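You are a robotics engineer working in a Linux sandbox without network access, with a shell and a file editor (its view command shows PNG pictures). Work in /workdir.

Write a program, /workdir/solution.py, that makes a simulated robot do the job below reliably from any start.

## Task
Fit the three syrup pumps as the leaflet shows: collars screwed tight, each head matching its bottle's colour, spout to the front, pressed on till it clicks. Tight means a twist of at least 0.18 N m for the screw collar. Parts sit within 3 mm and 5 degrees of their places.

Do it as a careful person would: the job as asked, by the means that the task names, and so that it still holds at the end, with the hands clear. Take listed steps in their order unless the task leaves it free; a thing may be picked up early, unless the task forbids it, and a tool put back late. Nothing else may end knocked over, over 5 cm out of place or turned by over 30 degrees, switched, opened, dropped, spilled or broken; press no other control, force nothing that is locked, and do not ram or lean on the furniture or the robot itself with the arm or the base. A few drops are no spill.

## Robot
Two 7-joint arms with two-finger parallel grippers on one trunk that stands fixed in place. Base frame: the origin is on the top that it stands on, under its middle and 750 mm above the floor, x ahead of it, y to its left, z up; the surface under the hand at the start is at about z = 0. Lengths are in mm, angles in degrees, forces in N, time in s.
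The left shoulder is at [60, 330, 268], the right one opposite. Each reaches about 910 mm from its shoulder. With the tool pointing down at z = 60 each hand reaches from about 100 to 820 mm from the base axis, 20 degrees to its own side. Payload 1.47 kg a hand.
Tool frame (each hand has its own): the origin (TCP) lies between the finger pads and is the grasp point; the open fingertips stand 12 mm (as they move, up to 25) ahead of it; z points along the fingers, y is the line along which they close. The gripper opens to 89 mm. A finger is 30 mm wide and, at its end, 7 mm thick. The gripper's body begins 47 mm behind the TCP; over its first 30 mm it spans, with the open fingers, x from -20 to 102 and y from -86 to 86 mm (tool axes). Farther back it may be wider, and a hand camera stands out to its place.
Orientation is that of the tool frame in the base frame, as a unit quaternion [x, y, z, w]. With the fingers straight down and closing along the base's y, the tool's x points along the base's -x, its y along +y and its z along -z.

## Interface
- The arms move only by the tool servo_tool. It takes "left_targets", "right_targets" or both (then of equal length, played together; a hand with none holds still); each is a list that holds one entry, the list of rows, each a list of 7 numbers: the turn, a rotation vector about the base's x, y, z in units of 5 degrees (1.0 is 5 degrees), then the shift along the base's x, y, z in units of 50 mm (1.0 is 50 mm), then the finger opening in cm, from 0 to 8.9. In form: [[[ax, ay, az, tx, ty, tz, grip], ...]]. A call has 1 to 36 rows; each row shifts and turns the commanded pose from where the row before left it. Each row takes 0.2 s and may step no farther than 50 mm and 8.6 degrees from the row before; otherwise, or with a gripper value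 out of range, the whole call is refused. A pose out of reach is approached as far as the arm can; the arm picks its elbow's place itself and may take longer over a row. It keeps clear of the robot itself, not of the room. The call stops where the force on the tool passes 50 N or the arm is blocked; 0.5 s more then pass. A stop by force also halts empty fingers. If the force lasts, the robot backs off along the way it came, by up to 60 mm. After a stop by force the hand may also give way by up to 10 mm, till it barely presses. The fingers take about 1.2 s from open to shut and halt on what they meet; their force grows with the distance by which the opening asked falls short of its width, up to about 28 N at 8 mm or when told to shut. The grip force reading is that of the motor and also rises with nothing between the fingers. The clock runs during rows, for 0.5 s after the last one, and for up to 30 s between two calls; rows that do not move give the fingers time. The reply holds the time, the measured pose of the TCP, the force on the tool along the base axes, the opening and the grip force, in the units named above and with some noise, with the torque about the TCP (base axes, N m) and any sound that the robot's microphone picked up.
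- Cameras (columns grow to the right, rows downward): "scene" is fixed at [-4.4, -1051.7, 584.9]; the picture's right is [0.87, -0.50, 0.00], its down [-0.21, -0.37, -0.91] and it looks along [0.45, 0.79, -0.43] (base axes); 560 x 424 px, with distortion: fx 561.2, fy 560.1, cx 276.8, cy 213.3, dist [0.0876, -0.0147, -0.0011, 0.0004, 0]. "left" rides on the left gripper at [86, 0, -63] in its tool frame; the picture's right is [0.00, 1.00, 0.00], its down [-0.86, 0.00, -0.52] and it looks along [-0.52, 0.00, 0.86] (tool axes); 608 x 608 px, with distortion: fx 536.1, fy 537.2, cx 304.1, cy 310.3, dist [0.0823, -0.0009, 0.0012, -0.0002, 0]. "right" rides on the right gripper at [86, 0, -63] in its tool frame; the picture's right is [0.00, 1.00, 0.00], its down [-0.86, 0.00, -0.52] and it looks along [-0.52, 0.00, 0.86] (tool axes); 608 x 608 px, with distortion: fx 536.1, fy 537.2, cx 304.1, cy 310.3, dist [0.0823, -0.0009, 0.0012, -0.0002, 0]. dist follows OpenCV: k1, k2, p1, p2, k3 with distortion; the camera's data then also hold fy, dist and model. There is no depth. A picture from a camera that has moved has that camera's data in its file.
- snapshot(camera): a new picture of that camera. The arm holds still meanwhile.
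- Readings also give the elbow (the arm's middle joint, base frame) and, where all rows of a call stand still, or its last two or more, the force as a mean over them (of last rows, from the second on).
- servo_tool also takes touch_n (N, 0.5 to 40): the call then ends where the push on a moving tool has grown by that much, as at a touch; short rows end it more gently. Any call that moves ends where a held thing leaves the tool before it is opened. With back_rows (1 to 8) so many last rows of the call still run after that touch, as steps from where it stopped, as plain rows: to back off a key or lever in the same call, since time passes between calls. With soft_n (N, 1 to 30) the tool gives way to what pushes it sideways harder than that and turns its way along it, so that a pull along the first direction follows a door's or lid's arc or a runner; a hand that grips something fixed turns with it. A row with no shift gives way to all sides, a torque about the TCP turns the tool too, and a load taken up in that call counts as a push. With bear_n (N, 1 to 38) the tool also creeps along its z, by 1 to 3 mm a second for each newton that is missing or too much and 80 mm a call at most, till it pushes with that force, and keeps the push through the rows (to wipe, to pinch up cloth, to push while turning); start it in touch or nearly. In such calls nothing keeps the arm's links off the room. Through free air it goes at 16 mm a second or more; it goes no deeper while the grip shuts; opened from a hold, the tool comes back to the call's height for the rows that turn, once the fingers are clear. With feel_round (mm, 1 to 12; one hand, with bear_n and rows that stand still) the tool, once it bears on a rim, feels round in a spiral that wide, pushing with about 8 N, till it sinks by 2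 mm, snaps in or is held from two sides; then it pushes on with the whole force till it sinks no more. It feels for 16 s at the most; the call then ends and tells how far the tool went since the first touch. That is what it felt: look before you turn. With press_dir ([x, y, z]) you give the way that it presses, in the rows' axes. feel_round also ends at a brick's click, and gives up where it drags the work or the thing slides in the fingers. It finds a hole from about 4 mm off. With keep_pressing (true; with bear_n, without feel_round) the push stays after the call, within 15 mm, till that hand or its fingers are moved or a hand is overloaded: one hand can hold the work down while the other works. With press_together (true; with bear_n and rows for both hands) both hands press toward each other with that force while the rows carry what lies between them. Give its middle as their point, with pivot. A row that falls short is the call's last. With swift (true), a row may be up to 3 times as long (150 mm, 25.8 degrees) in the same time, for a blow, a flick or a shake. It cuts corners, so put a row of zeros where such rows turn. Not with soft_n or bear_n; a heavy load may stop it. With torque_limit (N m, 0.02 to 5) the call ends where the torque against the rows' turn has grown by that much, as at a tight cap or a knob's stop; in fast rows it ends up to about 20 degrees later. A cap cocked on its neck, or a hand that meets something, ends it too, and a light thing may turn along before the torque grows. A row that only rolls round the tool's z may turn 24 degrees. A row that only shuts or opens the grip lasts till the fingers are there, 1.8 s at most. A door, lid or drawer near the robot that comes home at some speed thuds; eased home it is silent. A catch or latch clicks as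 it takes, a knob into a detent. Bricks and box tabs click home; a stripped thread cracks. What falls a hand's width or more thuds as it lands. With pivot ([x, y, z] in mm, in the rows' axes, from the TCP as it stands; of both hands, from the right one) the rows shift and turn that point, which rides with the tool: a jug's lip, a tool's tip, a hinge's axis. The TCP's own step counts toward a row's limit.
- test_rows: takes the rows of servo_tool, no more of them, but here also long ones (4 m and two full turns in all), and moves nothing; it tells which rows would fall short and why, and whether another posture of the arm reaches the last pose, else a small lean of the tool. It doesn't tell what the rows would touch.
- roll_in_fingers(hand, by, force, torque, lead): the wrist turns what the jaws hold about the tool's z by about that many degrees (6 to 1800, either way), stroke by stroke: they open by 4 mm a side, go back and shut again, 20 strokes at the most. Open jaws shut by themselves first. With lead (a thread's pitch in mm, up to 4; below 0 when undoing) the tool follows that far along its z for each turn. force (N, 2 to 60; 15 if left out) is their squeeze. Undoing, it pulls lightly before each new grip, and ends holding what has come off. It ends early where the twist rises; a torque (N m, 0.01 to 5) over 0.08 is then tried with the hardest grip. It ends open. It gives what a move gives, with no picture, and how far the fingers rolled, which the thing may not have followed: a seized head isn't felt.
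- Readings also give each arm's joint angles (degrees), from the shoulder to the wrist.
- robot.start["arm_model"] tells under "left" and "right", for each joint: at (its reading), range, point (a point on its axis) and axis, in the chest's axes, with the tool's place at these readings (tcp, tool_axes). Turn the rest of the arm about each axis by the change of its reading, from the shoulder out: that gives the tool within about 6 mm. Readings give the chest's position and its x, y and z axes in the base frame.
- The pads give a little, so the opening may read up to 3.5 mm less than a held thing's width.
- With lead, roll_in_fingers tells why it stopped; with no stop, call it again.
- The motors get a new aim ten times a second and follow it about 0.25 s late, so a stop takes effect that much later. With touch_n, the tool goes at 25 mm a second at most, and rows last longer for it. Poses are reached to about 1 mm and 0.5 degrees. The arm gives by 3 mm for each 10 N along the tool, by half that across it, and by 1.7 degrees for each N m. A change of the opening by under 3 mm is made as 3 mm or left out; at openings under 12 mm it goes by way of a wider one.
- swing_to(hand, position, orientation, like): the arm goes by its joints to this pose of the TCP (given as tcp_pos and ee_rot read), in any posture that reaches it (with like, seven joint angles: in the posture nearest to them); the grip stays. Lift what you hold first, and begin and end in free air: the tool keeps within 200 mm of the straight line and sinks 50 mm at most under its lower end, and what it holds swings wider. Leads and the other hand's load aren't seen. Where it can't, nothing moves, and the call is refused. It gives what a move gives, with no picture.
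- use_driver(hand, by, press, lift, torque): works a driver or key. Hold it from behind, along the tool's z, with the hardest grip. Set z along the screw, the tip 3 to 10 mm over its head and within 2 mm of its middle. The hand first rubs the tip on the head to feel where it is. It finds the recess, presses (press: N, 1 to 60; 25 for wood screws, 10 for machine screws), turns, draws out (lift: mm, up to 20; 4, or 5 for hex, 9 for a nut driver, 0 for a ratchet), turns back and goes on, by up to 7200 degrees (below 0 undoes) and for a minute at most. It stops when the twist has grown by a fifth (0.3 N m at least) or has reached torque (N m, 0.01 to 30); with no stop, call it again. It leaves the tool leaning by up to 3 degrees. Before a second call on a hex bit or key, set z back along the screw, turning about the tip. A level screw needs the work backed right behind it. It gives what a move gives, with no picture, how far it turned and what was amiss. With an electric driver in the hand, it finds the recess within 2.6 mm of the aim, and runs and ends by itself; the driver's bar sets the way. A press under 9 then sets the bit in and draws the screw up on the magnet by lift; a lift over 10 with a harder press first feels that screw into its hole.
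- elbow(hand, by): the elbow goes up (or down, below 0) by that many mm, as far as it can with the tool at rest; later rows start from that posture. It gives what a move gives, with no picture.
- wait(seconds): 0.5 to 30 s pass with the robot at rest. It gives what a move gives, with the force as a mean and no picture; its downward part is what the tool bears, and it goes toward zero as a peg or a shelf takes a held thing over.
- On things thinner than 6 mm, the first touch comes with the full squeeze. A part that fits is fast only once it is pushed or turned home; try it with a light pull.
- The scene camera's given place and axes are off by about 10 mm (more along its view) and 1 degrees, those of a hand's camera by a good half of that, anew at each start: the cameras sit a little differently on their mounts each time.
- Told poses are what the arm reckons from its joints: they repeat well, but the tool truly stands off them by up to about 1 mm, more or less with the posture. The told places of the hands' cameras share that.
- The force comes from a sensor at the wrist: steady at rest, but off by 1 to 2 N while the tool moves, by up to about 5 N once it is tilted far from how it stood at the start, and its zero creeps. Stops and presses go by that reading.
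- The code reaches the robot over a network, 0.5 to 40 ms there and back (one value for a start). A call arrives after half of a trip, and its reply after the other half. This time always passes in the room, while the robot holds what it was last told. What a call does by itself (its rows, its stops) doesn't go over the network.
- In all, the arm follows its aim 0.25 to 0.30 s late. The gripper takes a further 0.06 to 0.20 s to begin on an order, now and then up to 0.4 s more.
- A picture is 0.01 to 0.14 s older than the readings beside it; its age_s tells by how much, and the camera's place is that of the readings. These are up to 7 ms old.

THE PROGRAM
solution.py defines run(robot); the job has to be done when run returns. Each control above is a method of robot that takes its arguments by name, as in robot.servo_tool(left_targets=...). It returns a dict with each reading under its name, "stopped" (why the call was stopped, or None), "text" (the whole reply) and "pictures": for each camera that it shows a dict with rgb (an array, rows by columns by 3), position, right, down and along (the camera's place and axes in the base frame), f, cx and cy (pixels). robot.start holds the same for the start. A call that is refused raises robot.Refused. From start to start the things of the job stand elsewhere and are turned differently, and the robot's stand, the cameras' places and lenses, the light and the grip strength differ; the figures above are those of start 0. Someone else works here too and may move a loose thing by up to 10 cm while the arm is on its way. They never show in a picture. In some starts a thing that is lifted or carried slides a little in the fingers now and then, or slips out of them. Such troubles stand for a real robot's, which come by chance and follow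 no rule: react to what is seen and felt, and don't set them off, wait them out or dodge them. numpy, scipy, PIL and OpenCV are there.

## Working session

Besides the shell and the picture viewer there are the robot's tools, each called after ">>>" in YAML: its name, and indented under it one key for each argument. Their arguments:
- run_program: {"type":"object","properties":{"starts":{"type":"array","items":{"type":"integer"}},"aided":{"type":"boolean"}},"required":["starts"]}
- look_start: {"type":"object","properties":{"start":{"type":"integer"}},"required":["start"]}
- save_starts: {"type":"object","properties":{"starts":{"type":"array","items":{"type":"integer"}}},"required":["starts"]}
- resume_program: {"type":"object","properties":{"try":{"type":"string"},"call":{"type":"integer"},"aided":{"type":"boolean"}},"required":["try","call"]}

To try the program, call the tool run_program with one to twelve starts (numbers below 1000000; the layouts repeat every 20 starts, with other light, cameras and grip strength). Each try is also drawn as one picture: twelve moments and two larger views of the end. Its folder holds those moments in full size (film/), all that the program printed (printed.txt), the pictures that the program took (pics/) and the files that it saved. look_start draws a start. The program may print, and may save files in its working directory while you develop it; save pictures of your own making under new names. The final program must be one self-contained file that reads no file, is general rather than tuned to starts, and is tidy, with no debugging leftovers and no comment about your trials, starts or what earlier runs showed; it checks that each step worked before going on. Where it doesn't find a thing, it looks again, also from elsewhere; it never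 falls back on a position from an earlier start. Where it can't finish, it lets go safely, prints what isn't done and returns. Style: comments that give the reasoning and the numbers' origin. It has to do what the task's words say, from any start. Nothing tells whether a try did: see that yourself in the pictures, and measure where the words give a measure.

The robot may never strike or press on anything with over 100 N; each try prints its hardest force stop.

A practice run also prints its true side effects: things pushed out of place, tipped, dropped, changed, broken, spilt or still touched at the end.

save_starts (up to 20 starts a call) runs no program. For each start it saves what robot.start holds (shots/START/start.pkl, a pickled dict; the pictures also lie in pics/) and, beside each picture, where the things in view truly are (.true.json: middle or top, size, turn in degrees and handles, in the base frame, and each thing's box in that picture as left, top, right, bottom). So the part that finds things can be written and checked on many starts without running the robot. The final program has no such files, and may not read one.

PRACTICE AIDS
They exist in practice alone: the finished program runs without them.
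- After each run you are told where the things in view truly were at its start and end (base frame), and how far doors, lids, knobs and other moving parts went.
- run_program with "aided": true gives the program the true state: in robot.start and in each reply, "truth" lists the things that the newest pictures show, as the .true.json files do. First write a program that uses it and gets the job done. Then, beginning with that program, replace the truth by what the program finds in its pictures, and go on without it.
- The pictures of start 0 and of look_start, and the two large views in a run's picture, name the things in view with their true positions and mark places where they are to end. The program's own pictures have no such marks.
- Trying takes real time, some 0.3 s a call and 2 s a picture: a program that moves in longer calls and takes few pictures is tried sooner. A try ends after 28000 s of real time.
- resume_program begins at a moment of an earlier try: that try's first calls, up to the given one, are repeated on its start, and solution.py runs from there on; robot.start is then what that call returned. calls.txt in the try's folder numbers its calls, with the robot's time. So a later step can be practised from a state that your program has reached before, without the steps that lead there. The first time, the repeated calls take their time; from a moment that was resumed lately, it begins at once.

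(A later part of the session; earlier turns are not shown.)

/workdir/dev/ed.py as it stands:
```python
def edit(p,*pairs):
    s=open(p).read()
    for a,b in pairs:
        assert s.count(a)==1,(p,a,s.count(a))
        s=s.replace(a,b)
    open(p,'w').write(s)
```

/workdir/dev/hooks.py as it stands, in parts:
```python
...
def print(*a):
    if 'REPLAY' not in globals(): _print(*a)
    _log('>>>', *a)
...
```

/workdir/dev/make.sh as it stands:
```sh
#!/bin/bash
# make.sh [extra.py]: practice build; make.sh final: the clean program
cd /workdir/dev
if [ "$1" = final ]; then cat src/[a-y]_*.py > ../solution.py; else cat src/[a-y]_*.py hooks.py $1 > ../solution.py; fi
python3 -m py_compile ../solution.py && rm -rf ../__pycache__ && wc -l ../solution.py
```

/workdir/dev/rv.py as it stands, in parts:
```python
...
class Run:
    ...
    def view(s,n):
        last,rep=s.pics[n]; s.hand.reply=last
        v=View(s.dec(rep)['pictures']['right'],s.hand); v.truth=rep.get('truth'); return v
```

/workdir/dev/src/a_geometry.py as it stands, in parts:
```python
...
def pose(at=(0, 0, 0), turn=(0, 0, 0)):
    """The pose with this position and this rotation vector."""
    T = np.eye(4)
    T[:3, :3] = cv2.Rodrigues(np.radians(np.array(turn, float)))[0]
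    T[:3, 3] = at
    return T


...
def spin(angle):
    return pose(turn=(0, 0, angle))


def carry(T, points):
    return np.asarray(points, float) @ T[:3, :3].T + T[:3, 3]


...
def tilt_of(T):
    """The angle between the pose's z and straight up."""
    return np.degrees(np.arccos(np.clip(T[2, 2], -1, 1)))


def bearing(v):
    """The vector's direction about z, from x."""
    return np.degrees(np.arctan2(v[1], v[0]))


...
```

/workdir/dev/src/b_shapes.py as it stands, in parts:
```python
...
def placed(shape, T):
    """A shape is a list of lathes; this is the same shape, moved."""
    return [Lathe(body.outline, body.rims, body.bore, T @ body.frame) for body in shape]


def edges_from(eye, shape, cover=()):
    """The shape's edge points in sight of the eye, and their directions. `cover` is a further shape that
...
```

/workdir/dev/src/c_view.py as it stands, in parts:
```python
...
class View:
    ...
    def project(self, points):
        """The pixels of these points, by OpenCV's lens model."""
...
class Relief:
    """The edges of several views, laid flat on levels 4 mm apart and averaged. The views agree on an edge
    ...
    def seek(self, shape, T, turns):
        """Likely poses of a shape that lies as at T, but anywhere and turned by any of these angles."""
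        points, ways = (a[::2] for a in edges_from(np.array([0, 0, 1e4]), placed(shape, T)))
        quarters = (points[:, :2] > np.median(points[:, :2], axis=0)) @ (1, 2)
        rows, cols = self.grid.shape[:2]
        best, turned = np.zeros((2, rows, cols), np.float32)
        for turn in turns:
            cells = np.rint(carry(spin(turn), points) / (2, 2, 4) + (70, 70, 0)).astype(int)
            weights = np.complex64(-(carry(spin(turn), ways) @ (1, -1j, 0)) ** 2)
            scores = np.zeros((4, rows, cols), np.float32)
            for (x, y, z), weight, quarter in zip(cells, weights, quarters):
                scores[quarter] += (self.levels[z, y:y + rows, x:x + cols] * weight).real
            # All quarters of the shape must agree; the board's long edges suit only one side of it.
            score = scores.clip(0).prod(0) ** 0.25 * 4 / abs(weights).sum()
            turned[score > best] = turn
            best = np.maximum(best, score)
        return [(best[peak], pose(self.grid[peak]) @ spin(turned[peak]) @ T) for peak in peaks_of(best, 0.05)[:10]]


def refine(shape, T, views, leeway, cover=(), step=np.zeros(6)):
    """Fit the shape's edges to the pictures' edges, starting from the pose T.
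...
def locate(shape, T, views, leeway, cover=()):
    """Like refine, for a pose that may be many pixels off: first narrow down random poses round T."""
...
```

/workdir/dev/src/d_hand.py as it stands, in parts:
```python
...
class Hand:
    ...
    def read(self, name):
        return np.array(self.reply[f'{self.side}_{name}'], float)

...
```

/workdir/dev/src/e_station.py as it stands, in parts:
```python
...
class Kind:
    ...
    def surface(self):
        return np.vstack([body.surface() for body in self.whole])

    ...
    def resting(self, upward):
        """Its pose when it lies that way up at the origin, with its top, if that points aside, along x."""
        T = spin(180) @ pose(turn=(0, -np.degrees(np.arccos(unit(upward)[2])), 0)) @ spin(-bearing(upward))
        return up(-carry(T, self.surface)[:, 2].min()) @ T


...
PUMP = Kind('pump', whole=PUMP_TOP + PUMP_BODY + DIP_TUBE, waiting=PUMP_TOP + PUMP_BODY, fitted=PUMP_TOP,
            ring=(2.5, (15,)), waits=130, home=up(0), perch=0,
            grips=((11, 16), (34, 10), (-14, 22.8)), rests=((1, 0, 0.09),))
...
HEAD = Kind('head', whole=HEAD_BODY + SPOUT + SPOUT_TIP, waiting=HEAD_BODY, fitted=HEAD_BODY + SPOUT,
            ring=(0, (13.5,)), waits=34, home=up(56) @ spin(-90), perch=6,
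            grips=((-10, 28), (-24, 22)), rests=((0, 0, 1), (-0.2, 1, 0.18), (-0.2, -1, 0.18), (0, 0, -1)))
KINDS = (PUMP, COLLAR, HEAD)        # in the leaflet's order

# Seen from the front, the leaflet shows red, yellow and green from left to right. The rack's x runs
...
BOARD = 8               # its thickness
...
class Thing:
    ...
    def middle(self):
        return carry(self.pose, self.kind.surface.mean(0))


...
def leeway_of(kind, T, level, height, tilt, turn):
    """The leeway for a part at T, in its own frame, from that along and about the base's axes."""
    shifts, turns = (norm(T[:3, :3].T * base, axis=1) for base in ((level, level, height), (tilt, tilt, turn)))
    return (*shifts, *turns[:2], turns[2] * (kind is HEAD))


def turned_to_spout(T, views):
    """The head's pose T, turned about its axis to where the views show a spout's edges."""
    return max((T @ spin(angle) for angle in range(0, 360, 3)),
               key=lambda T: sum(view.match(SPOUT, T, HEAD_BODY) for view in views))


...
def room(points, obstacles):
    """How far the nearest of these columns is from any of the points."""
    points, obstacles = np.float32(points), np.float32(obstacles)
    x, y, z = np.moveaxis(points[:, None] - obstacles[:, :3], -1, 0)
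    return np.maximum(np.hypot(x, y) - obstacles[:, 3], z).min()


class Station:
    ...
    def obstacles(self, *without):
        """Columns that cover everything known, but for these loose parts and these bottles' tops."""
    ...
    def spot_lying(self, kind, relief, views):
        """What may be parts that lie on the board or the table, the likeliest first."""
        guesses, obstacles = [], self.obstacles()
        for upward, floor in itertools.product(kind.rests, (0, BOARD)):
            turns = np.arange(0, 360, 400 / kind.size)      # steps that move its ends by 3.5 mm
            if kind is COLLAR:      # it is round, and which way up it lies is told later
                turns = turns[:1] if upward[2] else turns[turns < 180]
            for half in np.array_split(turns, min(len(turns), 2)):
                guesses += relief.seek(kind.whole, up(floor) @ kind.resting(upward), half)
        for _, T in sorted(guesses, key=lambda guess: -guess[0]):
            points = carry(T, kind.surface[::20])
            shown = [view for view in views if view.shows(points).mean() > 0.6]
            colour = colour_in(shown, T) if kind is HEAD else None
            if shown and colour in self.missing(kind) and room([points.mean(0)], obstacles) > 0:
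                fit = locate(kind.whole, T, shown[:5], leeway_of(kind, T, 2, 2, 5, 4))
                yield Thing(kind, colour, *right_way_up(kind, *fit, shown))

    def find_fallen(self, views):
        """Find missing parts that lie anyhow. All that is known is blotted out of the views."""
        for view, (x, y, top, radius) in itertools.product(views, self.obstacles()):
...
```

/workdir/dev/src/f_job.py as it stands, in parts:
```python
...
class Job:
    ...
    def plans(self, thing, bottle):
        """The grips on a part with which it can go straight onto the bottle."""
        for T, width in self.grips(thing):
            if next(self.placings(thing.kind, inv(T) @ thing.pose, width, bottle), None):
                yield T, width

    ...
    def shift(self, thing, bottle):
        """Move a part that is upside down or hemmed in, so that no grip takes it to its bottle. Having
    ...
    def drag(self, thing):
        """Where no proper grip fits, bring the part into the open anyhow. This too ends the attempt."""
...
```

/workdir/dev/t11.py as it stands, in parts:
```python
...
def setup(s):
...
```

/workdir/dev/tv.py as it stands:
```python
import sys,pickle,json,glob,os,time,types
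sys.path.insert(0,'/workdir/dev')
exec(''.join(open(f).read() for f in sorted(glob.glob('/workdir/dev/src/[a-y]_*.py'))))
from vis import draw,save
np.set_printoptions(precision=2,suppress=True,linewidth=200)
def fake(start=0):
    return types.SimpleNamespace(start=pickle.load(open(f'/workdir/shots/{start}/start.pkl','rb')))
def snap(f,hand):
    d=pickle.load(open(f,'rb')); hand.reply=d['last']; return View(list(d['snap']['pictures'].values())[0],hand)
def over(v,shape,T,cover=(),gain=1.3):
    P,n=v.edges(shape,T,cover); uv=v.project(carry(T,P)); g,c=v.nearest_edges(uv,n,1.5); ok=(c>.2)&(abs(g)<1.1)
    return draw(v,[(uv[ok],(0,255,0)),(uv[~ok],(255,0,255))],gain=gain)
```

```bash
cd /workdir; grep "DROP\|>>>\|SURVEY\|^\[.*\]      \(collar\|head\|pump\)\|locate\[reach\|PICKED\|SET DOWN\|EXAMINE\|CARRIED\|stopped\|TURNED" runs/039_start216/log.txt | cut -c1-210
```

```text
[ 836.7| 1119] SURVEY rack [ 357.78 -187.08  142.79] [  0.07  -0.32 -71.4 ] fitted [2, 2, 2]
[ 836.7| 1119]      head 1 [ 218.76 -375.16   34.52] tilt 0.0 yaw 141.1 s 0.78 n 3
[ 836.7| 1119]      head 0 [ 310.15 -380.05   34.16] tilt 0.0 yaw -163.7 s 0.78 n 3
[ 836.7| 1119]      head 2 [ 402.47 -384.37   32.85] tilt 0.0 yaw -123.3 s 0.88 n 1
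[ 882.9| 1150]     locate[reach] moved [ 0.05 -0.86  0.08] [ 0.16 -0.18  1.22] support 0.87
[ 886.6| 1153]     locate[reach] moved [ 0.24 -0.01  0.39] [-0.59 -0.3   0.28] support 0.8
[ 892.8| 1160] PICKED head 0 [ 309.64 -379.31   34.64] tilt 0.6 yaw -162.2 s 0.78 n 3 w 27.6 tool z [-0.01  0.01 -1.  ] [-12.9 -32.6   1.7 168.5   1.8  44.8 129.3]
[ 909.8| 1184] DROP head [328.  -95.7 222.9]
[ 914.8| 1189] >>> Red bottle: TEST the part slipped out of the fingers.
[ 944.8| 1231] SURVEY rack [ 357.85 -186.95  142.64] [  0.12  -0.3  -71.38] fitted [2, 2, 2]
[ 944.8| 1231]      head 0 [309.65 -96.5  202.61] tilt 42.7 yaw 174.5 s 0.89 n 0
[ 944.8| 1231]      head 1 [ 218.76 -375.2    34.37] tilt 0.0 yaw 141.1 s 0.80 n 3
[ 944.8| 1231]      head 2 [ 402.71 -384.58   32.72] tilt 0.0 yaw -123.4 s 0.87 n 1
[ 967.2| 1248]     locate[reach] moved [-0.9   0.11 -0.52] [-0.09 -1.11 -2.16] support 0.77
[ 970.9| 1251]     locate[reach] moved [ 0.36 -0.02  0.51] [-0.04  0.03  0.05] support 0.75
[ 977.1| 1262] PICKED head 0 [310.05 -96.62 202.97] tilt 41.7 yaw 171.8 s 0.89 n 0 w 27.6 tool z [ 0.67 -0.   -0.75] [ 71.1 -45.1  -5.4 157.3 -50.1  59.9 -87.5]
[ 992.1| 1290]   call 106 servo_tool heard None stopped stopped in row 1 (right hand): the force on the tool changed [327.9, -96.2, 215.2] [0.2, 0.8, -5.0] w 27.6  
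[1033.2| 1368] EXAMINE head 0 off [-0.01 -0.38  5.53] [0.31 0.33 0.97] 0.77 rack yaw -71.4 | true [310.0, -102.0, 191.0] yaw -72.0 tilt 1
[1042.8| 1376]   call 139 servo_tool heard None stopped stopped in row 1 (right hand): the force on the tool changed [327.2, -96.9, 227.7] [-1.2, -0.5, 0.5] w 0.0  
[1053.6| 1406]   call 147 servo_tool heard snap stopped None [327.1, -97.3, 222.7] [-1.8, -2.4, 18.0] w 0.0  
[1070.8| 1422] EXAMINE head 0 off [-0.11 -0.4   0.64] [0.2  0.19 1.16] 0.76 rack yaw -71.4 | true [310.0, -102.0, 186.0] yaw -72.0 tilt 1
[1086.4| 1434]     locate[reach] moved [ 0.74 -0.02 -0.25] [0.04 0.17 1.09] support 0.77
[1090.2| 1437]     locate[reach] moved [-0.02 -0.05  0.13] [-0.2   0.05 -0.06] support 0.76
[1096.3| 1445] PICKED head 1 [ 218.24 -374.69   34.25] tilt 0.3 yaw 142.1 s 0.80 n 3 w 27.6 tool z [-0.22  0.34 -0.92] [ -29.6  -32.6   -1.4  167.5   10.6   66.8 -159. ]
[1113.1| 1469] DROP head [ 367.  -188.   227.9]
[1118.1| 1476] >>> Yellow bottle: TEST the part slipped out of the fingers.
[1184.3| 1588] SURVEY rack [ 357.8  -186.82  142.71] [  0.02  -0.1  -71.42] fitted [3, 2, 2]
[1184.3| 1588]      head 2 [ 402.39 -383.99   33.65] tilt 0.0 yaw -123.0 s 0.78 n 4
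[1184.3| 1588]      head 1 [ 140.78 -238.35    5.49] tilt 168.0 yaw -157.3 s 0.85 n 0
[1228.4| 1627]     locate[reach] moved [-0.24 -0.56 -0.56] [ 1.18 -1.07 -0.97] support 0.73
[1232.1| 1630]     locate[reach] moved [ 0.27  0.32 -0.11] [-0.47  0.96  0.71] support 0.67
[1238.3| 1639] PICKED head 1 [ 140.69 -238.59    6.15] tilt 167.6 yaw -157.0 s 0.85 n 0 w 21.2 tool z [ 0.24 -0.66 -0.72] [ 84.6 -21.1   2.  164.5 -15.9  78.7   2.7]
[1261.7| 1669]   call 255 servo_tool heard None stopped stopped in row 9 (right hand): the force on the tool changed [202.0, -199.4, 40.3] [-0.8, -0.4, 0.4] w 21.2  
[1266.4| 1674] SET DOWN
[1266.4| 1674] >>> Yellow bottle: the head had to be laid down elsewhere first.
[1335.4| 1791] SURVEY rack [ 358.08 -186.59  142.96] [  0.07  -0.19 -71.43] fitted [3, 2, 2]
[1335.4| 1791]      head 2 [ 402.51 -383.94   34.3 ] tilt 0.0 yaw -123.0 s 0.78 n 4
[1335.4| 1791]      head 1 [ 216.58 -225.61   22.95] tilt 81.0 yaw 30.5 s 0.82 n 0
[1378.7| 1823]     locate[reach] moved [-1.07 -0.7  -1.39] [ 1.43 -0.73 -1.07] support 0.91
[1382.5| 1827]     locate[reach] moved [-0.02  0.15  0.74] [ 0.22 -0.47  0.37] support 0.67
[1382.5| 1827] >>> Yellow bottle: the head is not as it was seen.
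[1448.1| 1947] SURVEY rack [ 357.99 -186.89  142.7 ] [ -0.03  -0.14 -71.44] fitted [3, 2, 2]
[1448.1| 1947]      head 2 [ 402.37 -384.06   33.91] tilt 0.0 yaw -123.0 s 0.77 n 4
[1448.1| 1947]      head 1 [ 216.06 -225.91   22.  ] tilt 81.4 yaw 30.1 s 0.82 n 0
[1491.4| 1976]     locate[reach] moved [-0.54  0.54 -1.27] [ 1.38 -0.16 -2.32] support 0.87
[1495.2| 1980]     locate[reach] moved [-0.3   0.45  1.19] [-0.29  0.17 -0.19] support 0.7
[1501.2| 1990] PICKED head 1 [ 215.38 -226.06   23.07] tilt 82.4 yaw 29.8 s 0.82 n 0 w 21.6 tool z [-0.37  0.57 -0.74] [ -7.1 -28.2   6.9 170.4  39.3  71.1  33.8]
[1521.9| 2026]   call 382 servo_tool heard None stopped stopped in row 1 (right hand): the force on the tool changed [369.1, -205.3, 193.4] [-0.4, -1.0, 0.4] w 21.6  
[1561.2| 2100] EXAMINE head 1 off [0.46 0.16 5.45] [ 0.29 -0.71  2.02] 0.77 rack yaw -71.4 | true [340.0, -193.0, 191.0] yaw -71.0 tilt 1
[1571.1| 2109]   call 414 servo_tool heard None stopped stopped in row 1 (right hand): the force on the tool changed [358.5, -186.3, 228.1] [-0.9, -0.4, 0.3] w 0.0  
[1584.6| 2150]   call 424 servo_tool heard snap stopped None [357.9, -186.3, 222.7] [-3.7, -2.4, 24.2] w 0.0  
[1601.8| 2168] EXAMINE head 1 off [0.82 0.19 0.18] [ 0.17  0.22 -0.59] 0.76 rack yaw -71.4 | true [340.0, -193.0, 186.0] yaw -71.0 tilt 1
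[1620.2| 2182]     locate[reach] moved [-0.58 -0.79 -0.01] [-0.33 -0.28  0.56] support 0.82
[1624.0| 2186]     locate[reach] moved [0.92 0.13 0.99] [-0.4  -0.05  0.39] support 0.71
[1630.1| 2195] PICKED head 2 [ 401.64 -383.99   34.9 ] tilt 0.8 yaw -122.0 s 0.77 n 4 w 27.6 tool z [ 0.03  0.2  -0.98] [-17.4 -10.5   2.2 151.1  18.4  42.3  73.2]
[1644.8| 2219] DROP head [ 383.4 -278.   224.9]
[1647.3| 2222]   call 463 servo_tool heard thud stopped None [383.4, -278.0, 224.9] [-0.6, -0.8, -0.4] w 40.4  
[1649.8| 2224] >>> Green bottle: TEST the part slipped out of the fingers.
[1711.4| 2322] SURVEY rack [ 358.28 -186.58  142.74] [  0.5   -0.38 -71.41] fitted [3, 3, 2]
[1711.4| 2322]      head 2 [ 198.9  -469.81    0.32] tilt 178.8 yaw -111.3 s 0.86 n 0
[1756.3| 2357]     locate[reach] moved [-1.09  0.34  0.23] [ 0.04  0.63 -0.15] support 0.73
[1760.1| 2361]     locate[reach] moved [ 0.22 -0.03 -0.02] [1.08 0.31 0.39] support 0.64
[1766.1| 2367] PICKED head 2 [ 198.92 -468.89    0.09] tilt 177.6 yaw -111.5 s 0.86 n 0 w 20.4 tool z [ 0.43  0.45 -0.78] [-83.3 -24.8   2.6 166.9  33.2  67.9  28.4]
[1788.5| 2398] SET DOWN
[1788.5| 2398] >>> Green bottle: the head had to be laid down elsewhere first.
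[1851.2| 2497] SURVEY rack [ 358.53 -186.79  143.01] [  0.46  -0.37 -71.41] fitted [3, 3, 2]
[1851.2| 2497] >>> Green bottle: no head is seen where the hand can take it.
[1944.9| 2621] SURVEY rack [ 358.39 -186.76  142.98] [  0.48  -0.38 -71.43] fitted [3, 3, 2]
[1944.9| 2621] >>> Green bottle: no head is seen where the hand can take it.
[2036.5| 2733] SURVEY rack [ 358.34 -186.61  142.84] [  0.49  -0.38 -71.41] fitted [3, 3, 2]
[2036.5| 2733] >>> Green bottle: no head is seen where the hand can take it.
[2129.0| 2861] SURVEY rack [ 358.38 -186.75  142.96] [  0.48  -0.39 -71.43] fitted [3, 3, 2]
[2129.0| 2861] >>> Green bottle: no head is seen where the hand can take it.
[2217.7| 2984] SURVEY rack [ 358.26 -186.8   142.83] [  0.47  -0.37 -71.42] fitted [3, 3, 2]
[2217.7| 2984] >>> Green bottle: no head is seen where the hand can take it.
[2307.8| 3107] SURVEY rack [ 358.16 -186.94  143.05] [  0.41  -0.36 -71.44] fitted [3, 3, 2]
[2307.8| 3107] >>> Green bottle: no head is seen where the hand can take it.
[2401.1| 3227] SURVEY rack [ 358.25 -186.6   143.12] [  0.46  -0.41 -71.44] fitted [3, 3, 2]
[2401.1| 3227] >>> Green bottle: no head is seen where the hand can take it.
[2487.7| 3338] SURVEY rack [ 358.25 -186.73  142.81] [  0.47  -0.41 -71.39] fitted [3, 3, 2]
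[2487.7| 3338]      head 2 [ 306.54 -383.97   22.79] tilt 80.6 yaw 142.4 s 0.60 n 0
[2530.5| 3361]     locate[reach] moved [ 1.05 -0.1   0.13] [-0.11  1.42  0.75] support 0.64
[2533.3| 3364]   call 858 servo_tool heard None stopped stopped in row 3 (right hand): the force on the tool changed [290.2, -407.0, 59.9] [-0.7, 0.4, 1.4] w 33.6  
[2533.3| 3364] >>> Green bottle: the right hand was held up at [ 290. -407.   60.].
[2595.0| 3457] SURVEY rack [ 358.35 -186.79  143.12] [  0.41  -0.36 -71.41] fitted [3, 3, 2]
[2595.0| 3457]      head 2 [ 284.34 -375.48   23.18] tilt 80.1 yaw 157.3 s 0.81 n 0
[2637.7| 3482]     locate[reach] moved [ 0.36 -0.63 -0.09] [ 0.9  -0.84  1.16] support 0.8
[2641.5| 3485]     locate[reach] moved [ 0.03 -0.2  -0.23] [ 0.1   0.06 -0.07] support 0.68
[2647.5| 3492] PICKED head 2 [ 284.07 -375.55   22.25] tilt 80.9 yaw 156.7 s 0.81 n 0 w 21.6 tool z [-0.15 -0.32 -0.94] [  2.6 -32.3  -4.4 168.6 -26.3  55.2 -52.4]
[2664.2| 3515]   call 928 servo_tool heard None stopped stopped in row 1 (right hand): the force on the tool changed [398.9, -295.6, 187.4] [-0.1, 0.0, 0.7] w 21.2  
[2697.2| 3565] EXAMINE head 2 off [-0.2   0.39  5.56] [-1.32  0.01 -6.58] 0.78 rack yaw -71.5 | true [370.0, -281.0, 191.0] yaw -77.0 tilt 2
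[2710.5| 3575]     locate[reach] moved [ 0.07  0.12 -0.  ] [-0.1  -0.    2.11] support 0.78
[2714.3| 3578]     locate[reach] moved [-0.21 -0.1  -0.33] [-0.02 -0.2   0.16] support 0.78
[2722.8| 3587] TURNED 2 6.6
[2732.6| 3597] EXAMINE head 2 off [-0.24  0.32  6.16] [-1.38 -0.03 -0.13] 0.75 rack yaw -71.5 | true [371.0, -283.0, 191.0] yaw -70.0 tilt 2
[2742.4| 3604]   call 980 servo_tool heard None stopped stopped in row 1 (right hand): the force on the tool changed [388.2, -276.4, 228.4] [-0.6, -0.6, 1.1] w 0.0  
[2755.9| 3637]   call 990 servo_tool heard snap stopped None [387.7, -276.1, 222.3] [-2.7, -1.3, 22.7] w 0.0  
[2773.3| 3652] EXAMINE head 2 off [-0.15 -0.29  0.02] [ 0.34  0.37 -0.09] 0.77 rack yaw -71.3 | true [371.0, -282.0, 185.0] yaw -70.0 tilt 1
```

```bash
cd /workdir/dev && awk '/\[1788.5/,/\[1851.2.*SURVEY/' ../runs/039_start216/log.txt | grep -v "locate\[right\|spot_on" | cut -c1-150 | head -70; cat t28.py | head -40
```

```text
[1788.5| 2398] SET DOWN
[1788.5| 2398] >>> Green bottle: the head had to be laid down elsewhere first.
[1796.5| 2404]     pic 108 (call 534)
[1799.0| 2406]     pic 109 (call 537)
[1801.4| 2409]     pic 110 (call 540)
[1805.3| 2412]     pic 111 (call 543)
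[1812.6| 2421]     pic 112 (call 546)
[1816.7| 2425]     pic 113 (call 549)
[1820.8| 2428]     pic 114 (call 552)
[1820.8| 2434]     locate[track_rack] moved [ 0.03  0.26 -0.5 ] [ 0.42  0.12 -0.03] support 0.72
[1834.4| 2447]     pic 115 (call 555)
[1838.4| 2451]     pic 116 (call 558)
[1841.5| 2454]     pic 117 (call 561)
[1845.0| 2457]     pic 118 (call 564)
[1848.4| 2460]     pic 119 (call 567)
[1851.2| 2463]     pic 120 (call 570)
[1851.2| 2469]     locate[track_rack] moved [ 0.01  0.03 -0.01] [ 0.11  0.   -0.  ] support 0.72
[1851.2| 2492]     locate[spot_lying] moved [ 2.33  0.62 -2.03] [-0.4   5.24 -2.06] support 0.58
[1851.2| 2493]     locate[spot_lying] moved [-0.77 -1.59  3.13] [ 2.68 -2.55 -1.66] support 0.32
[1851.2| 2494]     locate[spot_lying] moved [ 0.29  0.06 -0.01] [-2.44  2.23  1.73] support 0.25
[1851.2| 2494]     locate[spot_lying] moved [-2.67 -1.46  4.52] [ 0.26 -2.85 -0.16] support 0.31
[1851.2| 2495]     locate[spot_lying] moved [-2.02  1.3   3.8 ] [3.36 7.12 1.59] support 0.27
[1851.2| 2495]     locate[spot_lying] moved [ 2.3  -0.85 -1.41] [-11.35   2.63  -3.32] support 0.31
[1851.2| 2496]     locate[spot_lying] moved [ 0.54 -0.87 -1.37] [-11.32   3.88   1.49] support 0.28
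[1851.2| 2497]     locate[spot_lying] moved [-0.61  0.68  4.43] [-6.09  2.2   1.3 ] support 0.25
[1851.2| 2497]     locate[spot_lying] moved [ 2.54 -0.05 -1.27] [1.34 5.55 1.39] support 0.25
[1851.2| 2497] SURVEY rack [ 358.53 -186.79  143.01] [  0.46  -0.37 -71.41] fitted [3, 3, 2]
# redo recorded surveys offline: run, sim time of the SURVEY line
exec(open('/workdir/dev/rv.py').read())
def redo(R,when):
    L=R.text.split('\n'); k=[i for i,l in enumerate(L) if 'SURVEY' in l and abs(float(l[1:7])-when)<2][0]
    j=max(i for i in range(k) if '>>>' in L[i] or i==0); ns=[int(m) for l in L[j:k] for m in re.findall(r'pic (\d+)',l)]
    vs=[R.view(i) for i in ns]; S=R.job.station=Station(); S.touched=True
    m=re.findall(r'rack \[(.*?)\] \[(.*?)\] fitted (.*)',L[k])[0]; S.rack=pose(*[[float(x) for x in a.split()] for a in m[:2]]); S.fitted=eval(m[2])
    for kind in KINDS: S.places[kind]=[tuple(float(x) for x in m.split())[:2] for m in re.findall(kind.name+r' \S+ \[(.*?)\] tilt',R.text)[:3]]
    close=[v for v in vs if v.tool[2,3]<300 and abs(v.tool[2,2])>0.99][:3]
    t0=time.time(); S.find_parts(vs,close)
    if any(map(S.missing,KINDS)): S.find_fallen(vs)
    print(R.name,when,len(vs),len(close),f'{time.time()-t0:.0f}s')
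    for x in S.loose:
        if tilt_of(x.pose)>5 or S.bottle_under(x) is not None or x.support<0.65: print(f'   {x.kind.name} {x.colour} mid {x.middle.round()} tilt {tilt_of(x.pose):.0f} axis {bearing(x.pose[:3,2]):.0f} s {x.support:.2f} on {S.bottle_under(x)}')
    for l in L[k:k+16]:
        if 'TRUE' in l: print('   ',l[16:])
    print('    missing',[S.missing(kd) for kd in KINDS],flush=True)
    return S
def plan(R,S):
    job=R.job; job.hand.reply=R.job.hand.robot.start
    for th in list(S.loose):
        if not (tilt_of(th.pose)>5 or S.bottle_under(th) is not None): continue
        n=KINDS.index(th.kind); bs=[th.colour] if th.colour is not None else [S.bottle_under(th)] if S.bottle_under(th) is not None else [i for i in range(3) if S.fitted[i]==n][:1]
        for b in bs:
            t0=time.time(); p=next(job.plans(th,b),None)
            if p: print('    direct',th.kind.name,f'lean {180-tilt_of(inv(th.pose)@p[0]):.0f} offv {180-tilt_of(p[0]):.0f} w {p[1]}'); continue
            class Stop(Exception): pass
            def stop(*a): raise Stop
            job.pick=job.rise=stop
            for f,a in ((job.shift,(th,b)),(job.drag,(th,))):
                try: f(*a)
                except Stop: print('    ',f.__name__,th.kind.name,f'{time.time()-t0:.0f}s',job.tried[-1][:3,2:].T.round(2) if job.tried else ''); break
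            else: print('    NO PLAN')
if __name__=='__main__':
  for spec in sys.argv[1:]:
    name,ws=spec.split(':'); R=Run(name)
    for w in ws.split(','): plan(R,redo(R,float(w)))
```

```bash
cd /workdir/dev && export OMP_NUM_THREADS=1 OPENBLAS_NUM_THREADS=1 && cat > t39.py <<'E'
exec(open('/workdir/dev/rv.py').read())
R=Run('039_start216'); S=R.job.station; S.rack=pose([358.53,-186.79,143.01],[0.46,-0.37,-71.41]); S.fitted=[3,3,2]; S.touched=True
S.places[PUMP]=[(265,79),(335,75),(404,72)]
vs=[R.view(n) for n in range(108,121)]
print([t for v in vs for t in v.truth if t['name']=='pump head' and t['centre'][2]<50][:1])
at=np.array([t['centre'] for v in vs for t in v.truth if t['name']=='pump head' and t['centre'][2]<50][0])
S.find_fallen(vs); print(S.loose)
relief=Relief(vs)
for th in S.spot_lying(HEAD,relief,vs): print(th.pose[:3,3],tilt_of(th.pose),bearing(th.pose[:3,0]),th.support)
ims=[]
for v in vs:
    c=v.project(at).astype(int)
    if not (0<c[0]<608 and 0<c[1]<608): continue
    im=(v.rgb*1.3).clip(0,255)*(0.5+0.5*v.clear[...,None]); im=np.pad(im,((70,70),(70,70),(0,0)))
    ims.append(cv2.resize(im[c[1]:c[1]+140,c[0]:c[0]+140],(350,350)))
while len(ims)%4: ims.append(ims[0]*0)
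cv2.imwrite('m.png',np.vstack([np.hstack(ims[i:i+4]) for i in range(0,len(ims),4)])[...,::-1])
E
python3 t39.py
```

```text
[{'name': 'pump head', 'centre': [289.0, -390.0, 36.0], 'size': [28.0, 66.0, 26.0], 'yaw': -41.0, 'tilt': 80, 'foot_top_z': [-1.0, 73.0]}]
[]
[ 306.86 -383.94   23.11] 80.76152667425737 141.77269710779834 0.5766045548654244
[ 295.55 -402.88   -3.13] 176.29871864040996 -144.67685222616134 0.325
[ 307.75 -381.87   25.95] 3.3409947805208877 145.12664777609564 0.25395256916996045
[ 299.05 -397.74    3.46] 177.04118685381255 -146.15279624575504 0.31503150315031503
[ 300.08 -396.47   32.59] 11.66156304221963 158.23373988818065 0.3142023346303502
[ 301.38 -397.19   32.62] 11.993661170702596 -172.78271689821992 0.2859960552268245
[ 296.71 -395.07    3.68] 172.86683941420299 175.18878423790966 0.2535211267605634
[ 304.21 -388.22    1.23] 174.3256279984728 132.777282650713 0.24767225325884543[ WARN:0@42.441] global loadsave.cpp:1063 imwrite_ Unsupported depth image for selected encoder is fallbacked to CV_8U.
```

View /workdir/dev/m.png

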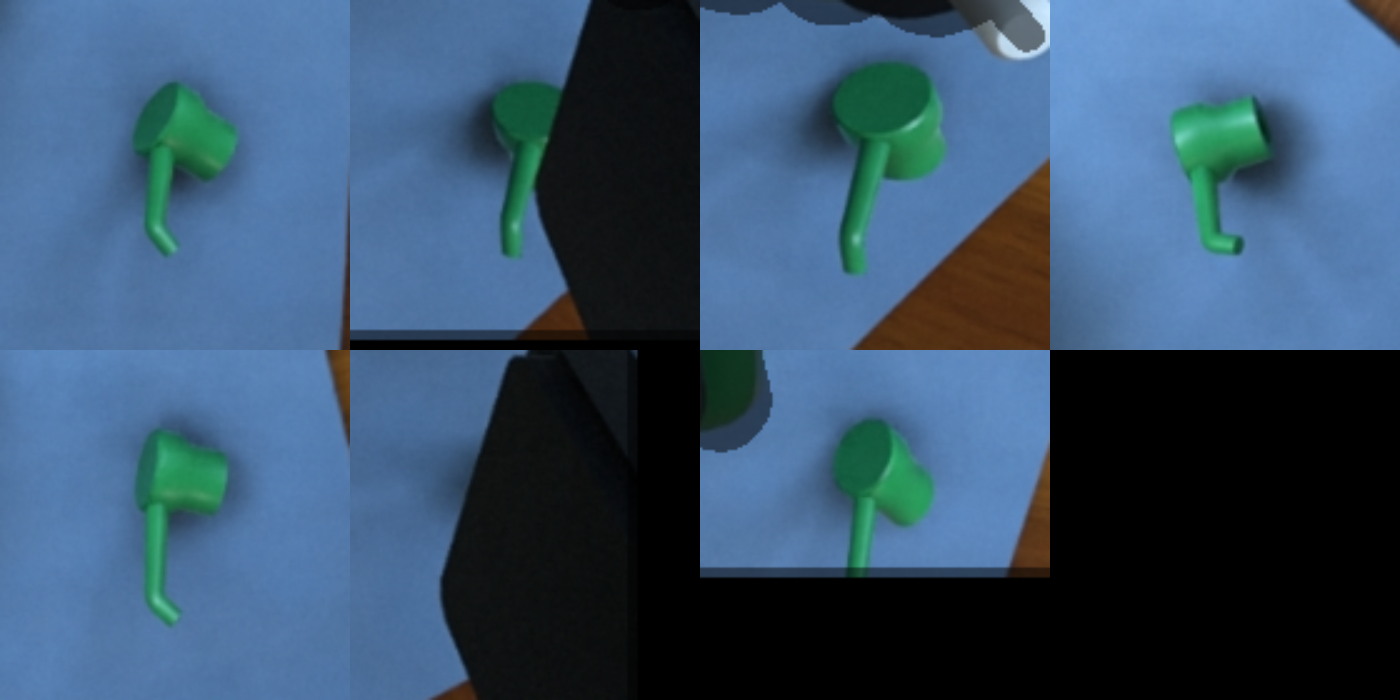

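```bash
cd /workdir/dev && python3 - <<'E'
from ed import edit
edit('src/e_station.py',
('''            grips=((-10, 28), (-24, 22)), rests=((0, 0, 1), (-0.2, 1, 0.18), (-0.2, -1, 0.18), (0, 0, -1)))
''','''            grips=((-10, 28), (-24, 22)),
            rests=((0, 0, 1), (-0.2, 1, 0.18), (-0.2, -1, 0.18), (1, 0, 0.18), (0, 0, -1)))
'''),
('''                fit = locate(kind.whole, T, shown[:5], leeway_of(kind, T, 2, 2, 5, 4))
''','''                fit = locate(kind.whole, T, shown[:5], leeway_of(kind, T, 2, 2, 5, 4))
                if kind is HEAD and fit[1] > 0.35:      # one on its side may hold its spout up at any angle
                    turned = refine(kind.whole, turned_to_spout(fit[0], shown), shown[:5], (1, 1, 1, 3, 3, 3))
                    fit = max(fit, turned, key=lambda fit: fit[1])
'''))
edit('src/c_view.py',
('''        points, ways = (a[::2] for a in edges_from(np.array([0, 0, 1e4]), placed(shape, T)))
''','''        points, ways = (a[::2] for a in edges_from(np.array([0, 0, 1e4]), placed(shape, T)))
        points, ways = (a[points[:, 2] < 50] for a in (points, ways))       # up to the highest level
'''))
E
export OMP_NUM_THREADS=1 OPENBLAS_NUM_THREADS=1; time python3 t39.py 2>&1 | cut -c1-200
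```

```text
[ WARN:0@41.839] global loadsave.cpp:1063 imwrite_ Unsupported depth image for selected encoder is fallbacked to CV_8U.
[{'name': 'pump head', 'centre': [289.0, -390.0, 36.0], 'size': [28.0, 66.0, 26.0], 'yaw': -41.0, 'tilt': 80, 'foot_top_z': [-1.0, 73.0]}]
[Thing(kind=Kind(name='head', whole=[<__main__.Lathe object at 0x7faef544b0b0>, <__main__.Lathe object at 0x7faef517e470>, <__main__.Lathe object at 0x7faef517e690>], waiting=[<__main__.Lathe object a
       [-1.,  0.,  0.,  0.],
       [ 0.,  0.,  1., 56.],
       [ 0.,  0.,  0.,  1.]]), perch=6, grips=((-10, 28), (-24, 22)), rests=((0, 0, 1), (-0.2, 1, 0.18), (-0.2, -1, 0.18), (1, 0, 0.18), (0, 0, -1))), colour=2, pose=array([[  -0.56,    0.63,    0.53,
       [   0.18,   -0.54,    0.83, -383.43],
       [   0.81,    0.56,    0.19,   23.49],
       [   0.  ,    0.  ,    0.  ,    1.  ]]), support=0.8162705667276051, sightings=())]
real	0m42.171s
user	0m42.119s
sys	0m0.468s
```

```bash
cd /workdir/dev && export OMP_NUM_THREADS=1 OPENBLAS_NUM_THREADS=1 && cat > t40.py <<'E'
exec(open('/workdir/dev/t11.py').read().split("if __name__")[0])
import collections
class Stop(Exception): pass
tally=collections.Counter()
for i in range(int(sys.argv[1]),int(sys.argv[2])):
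    rng=np.random.default_rng(i); s=int(rng.integers(20)); job=setup(s); S=job.station; b=int(rng.integers(3)); S.fitted=[3 if k<b else 2 for k in range(3)]
    heads=[t for t in S.loose if t.kind is HEAD]; S.loose=heads[b+1:]; th=heads[b]; obs=S.obstacles(); a=np.radians(rng.uniform(-75,75))
    while True:
        th.pose=pose((rng.uniform(170,480),rng.uniform(-450,100),BOARD))@spin(rng.uniform(0,360))@HEAD.resting((np.cos(a),np.sin(a),0.18))
        if room(carry(th.pose,HEAD.surface[::5]),obs)>25: break
    S.loose.append(th); t0=time.time()
    def stop(name):
        def f(*a): raise Stop(name)
        return f
    job.pick,job.carry_out=map(stop,('shift','pinch'))
    try:
        if next(job.plans(th,b),None): raise Stop('direct')
        job.shift(th,b); job.drag(th); name='STUCK'
    except Stop as e: name=e.args[0]
    tally[name]+=1; print(i,th.middle.round(),round(np.degrees(a)),name,f'{time.time()-t0:.0f}s',flush=True)
print(tally)
E
(timeout 500 python3 t40.py 0 20 > o1.txt 2>&1 & timeout 500 python3 t40.py 20 40 > o2.txt 2>&1; wait); grep -v direct o1.txt o2.txt; tail -qn1 o1.txt o2.txt
```

```text
o1.txt:1 [ 357. -425.   29.] 68 shift 6s
o1.txt:2 [ 214. -198.   37.] -30 shift 29s
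o1.txt:3 [ 311. -355.   36.] -39 pinch 36s
o1.txt:5 [ 234. -196.   34.] 46 shift 10s
o1.txt:7 [ 261. -328.   31.] 60 shift 29s
o1.txt:12 [ 221. -369.   29.] 67 shift 7s
o1.txt:14 [184. -82.  39.] -21 shift 5s
o1.txt:16 [ 205. -248.   40.] -10 shift 11s
o1.txt:18 [ 248. -393.   37.] 33 shift 9s
o2.txt:22 [211. -81.  35.] -45 shift 10s
o2.txt:23 [ 222. -382.   39.] 21 shift 11s
o2.txt:24 [ 272. -254.   39.] -14 pinch 43s
o2.txt:25 [ 213. -132.   27.] -75 shift 8s
o2.txt:27 [ 194. -275.   38.] -28 shift 10s
o2.txt:29 [ 185. -242.   40.] 1 shift 9s
o2.txt:31 [ 193. -438.   30.] -65 shift 4s
o2.txt:38 [188. -30.  36.] -38 shift 10s
Counter({'direct': 11, 'shift': 8, 'pinch': 1})
Counter({'direct': 12, 'shift': 7, 'pinch': 1})
```

```bash
cd /workdir/dev && cp -r src src_v10 && ./make.sh final && awk 'length>120' ../solution.py | wc -l && python3 -m pyflakes ../solution.py 2>&1 | head; grep -n "open(\|pickle\|truth" ../solution.py; cp ../solution.py final_v2.py
```

```text
1548 ../solution.py
0
python3.13: No module named pyflakes
```

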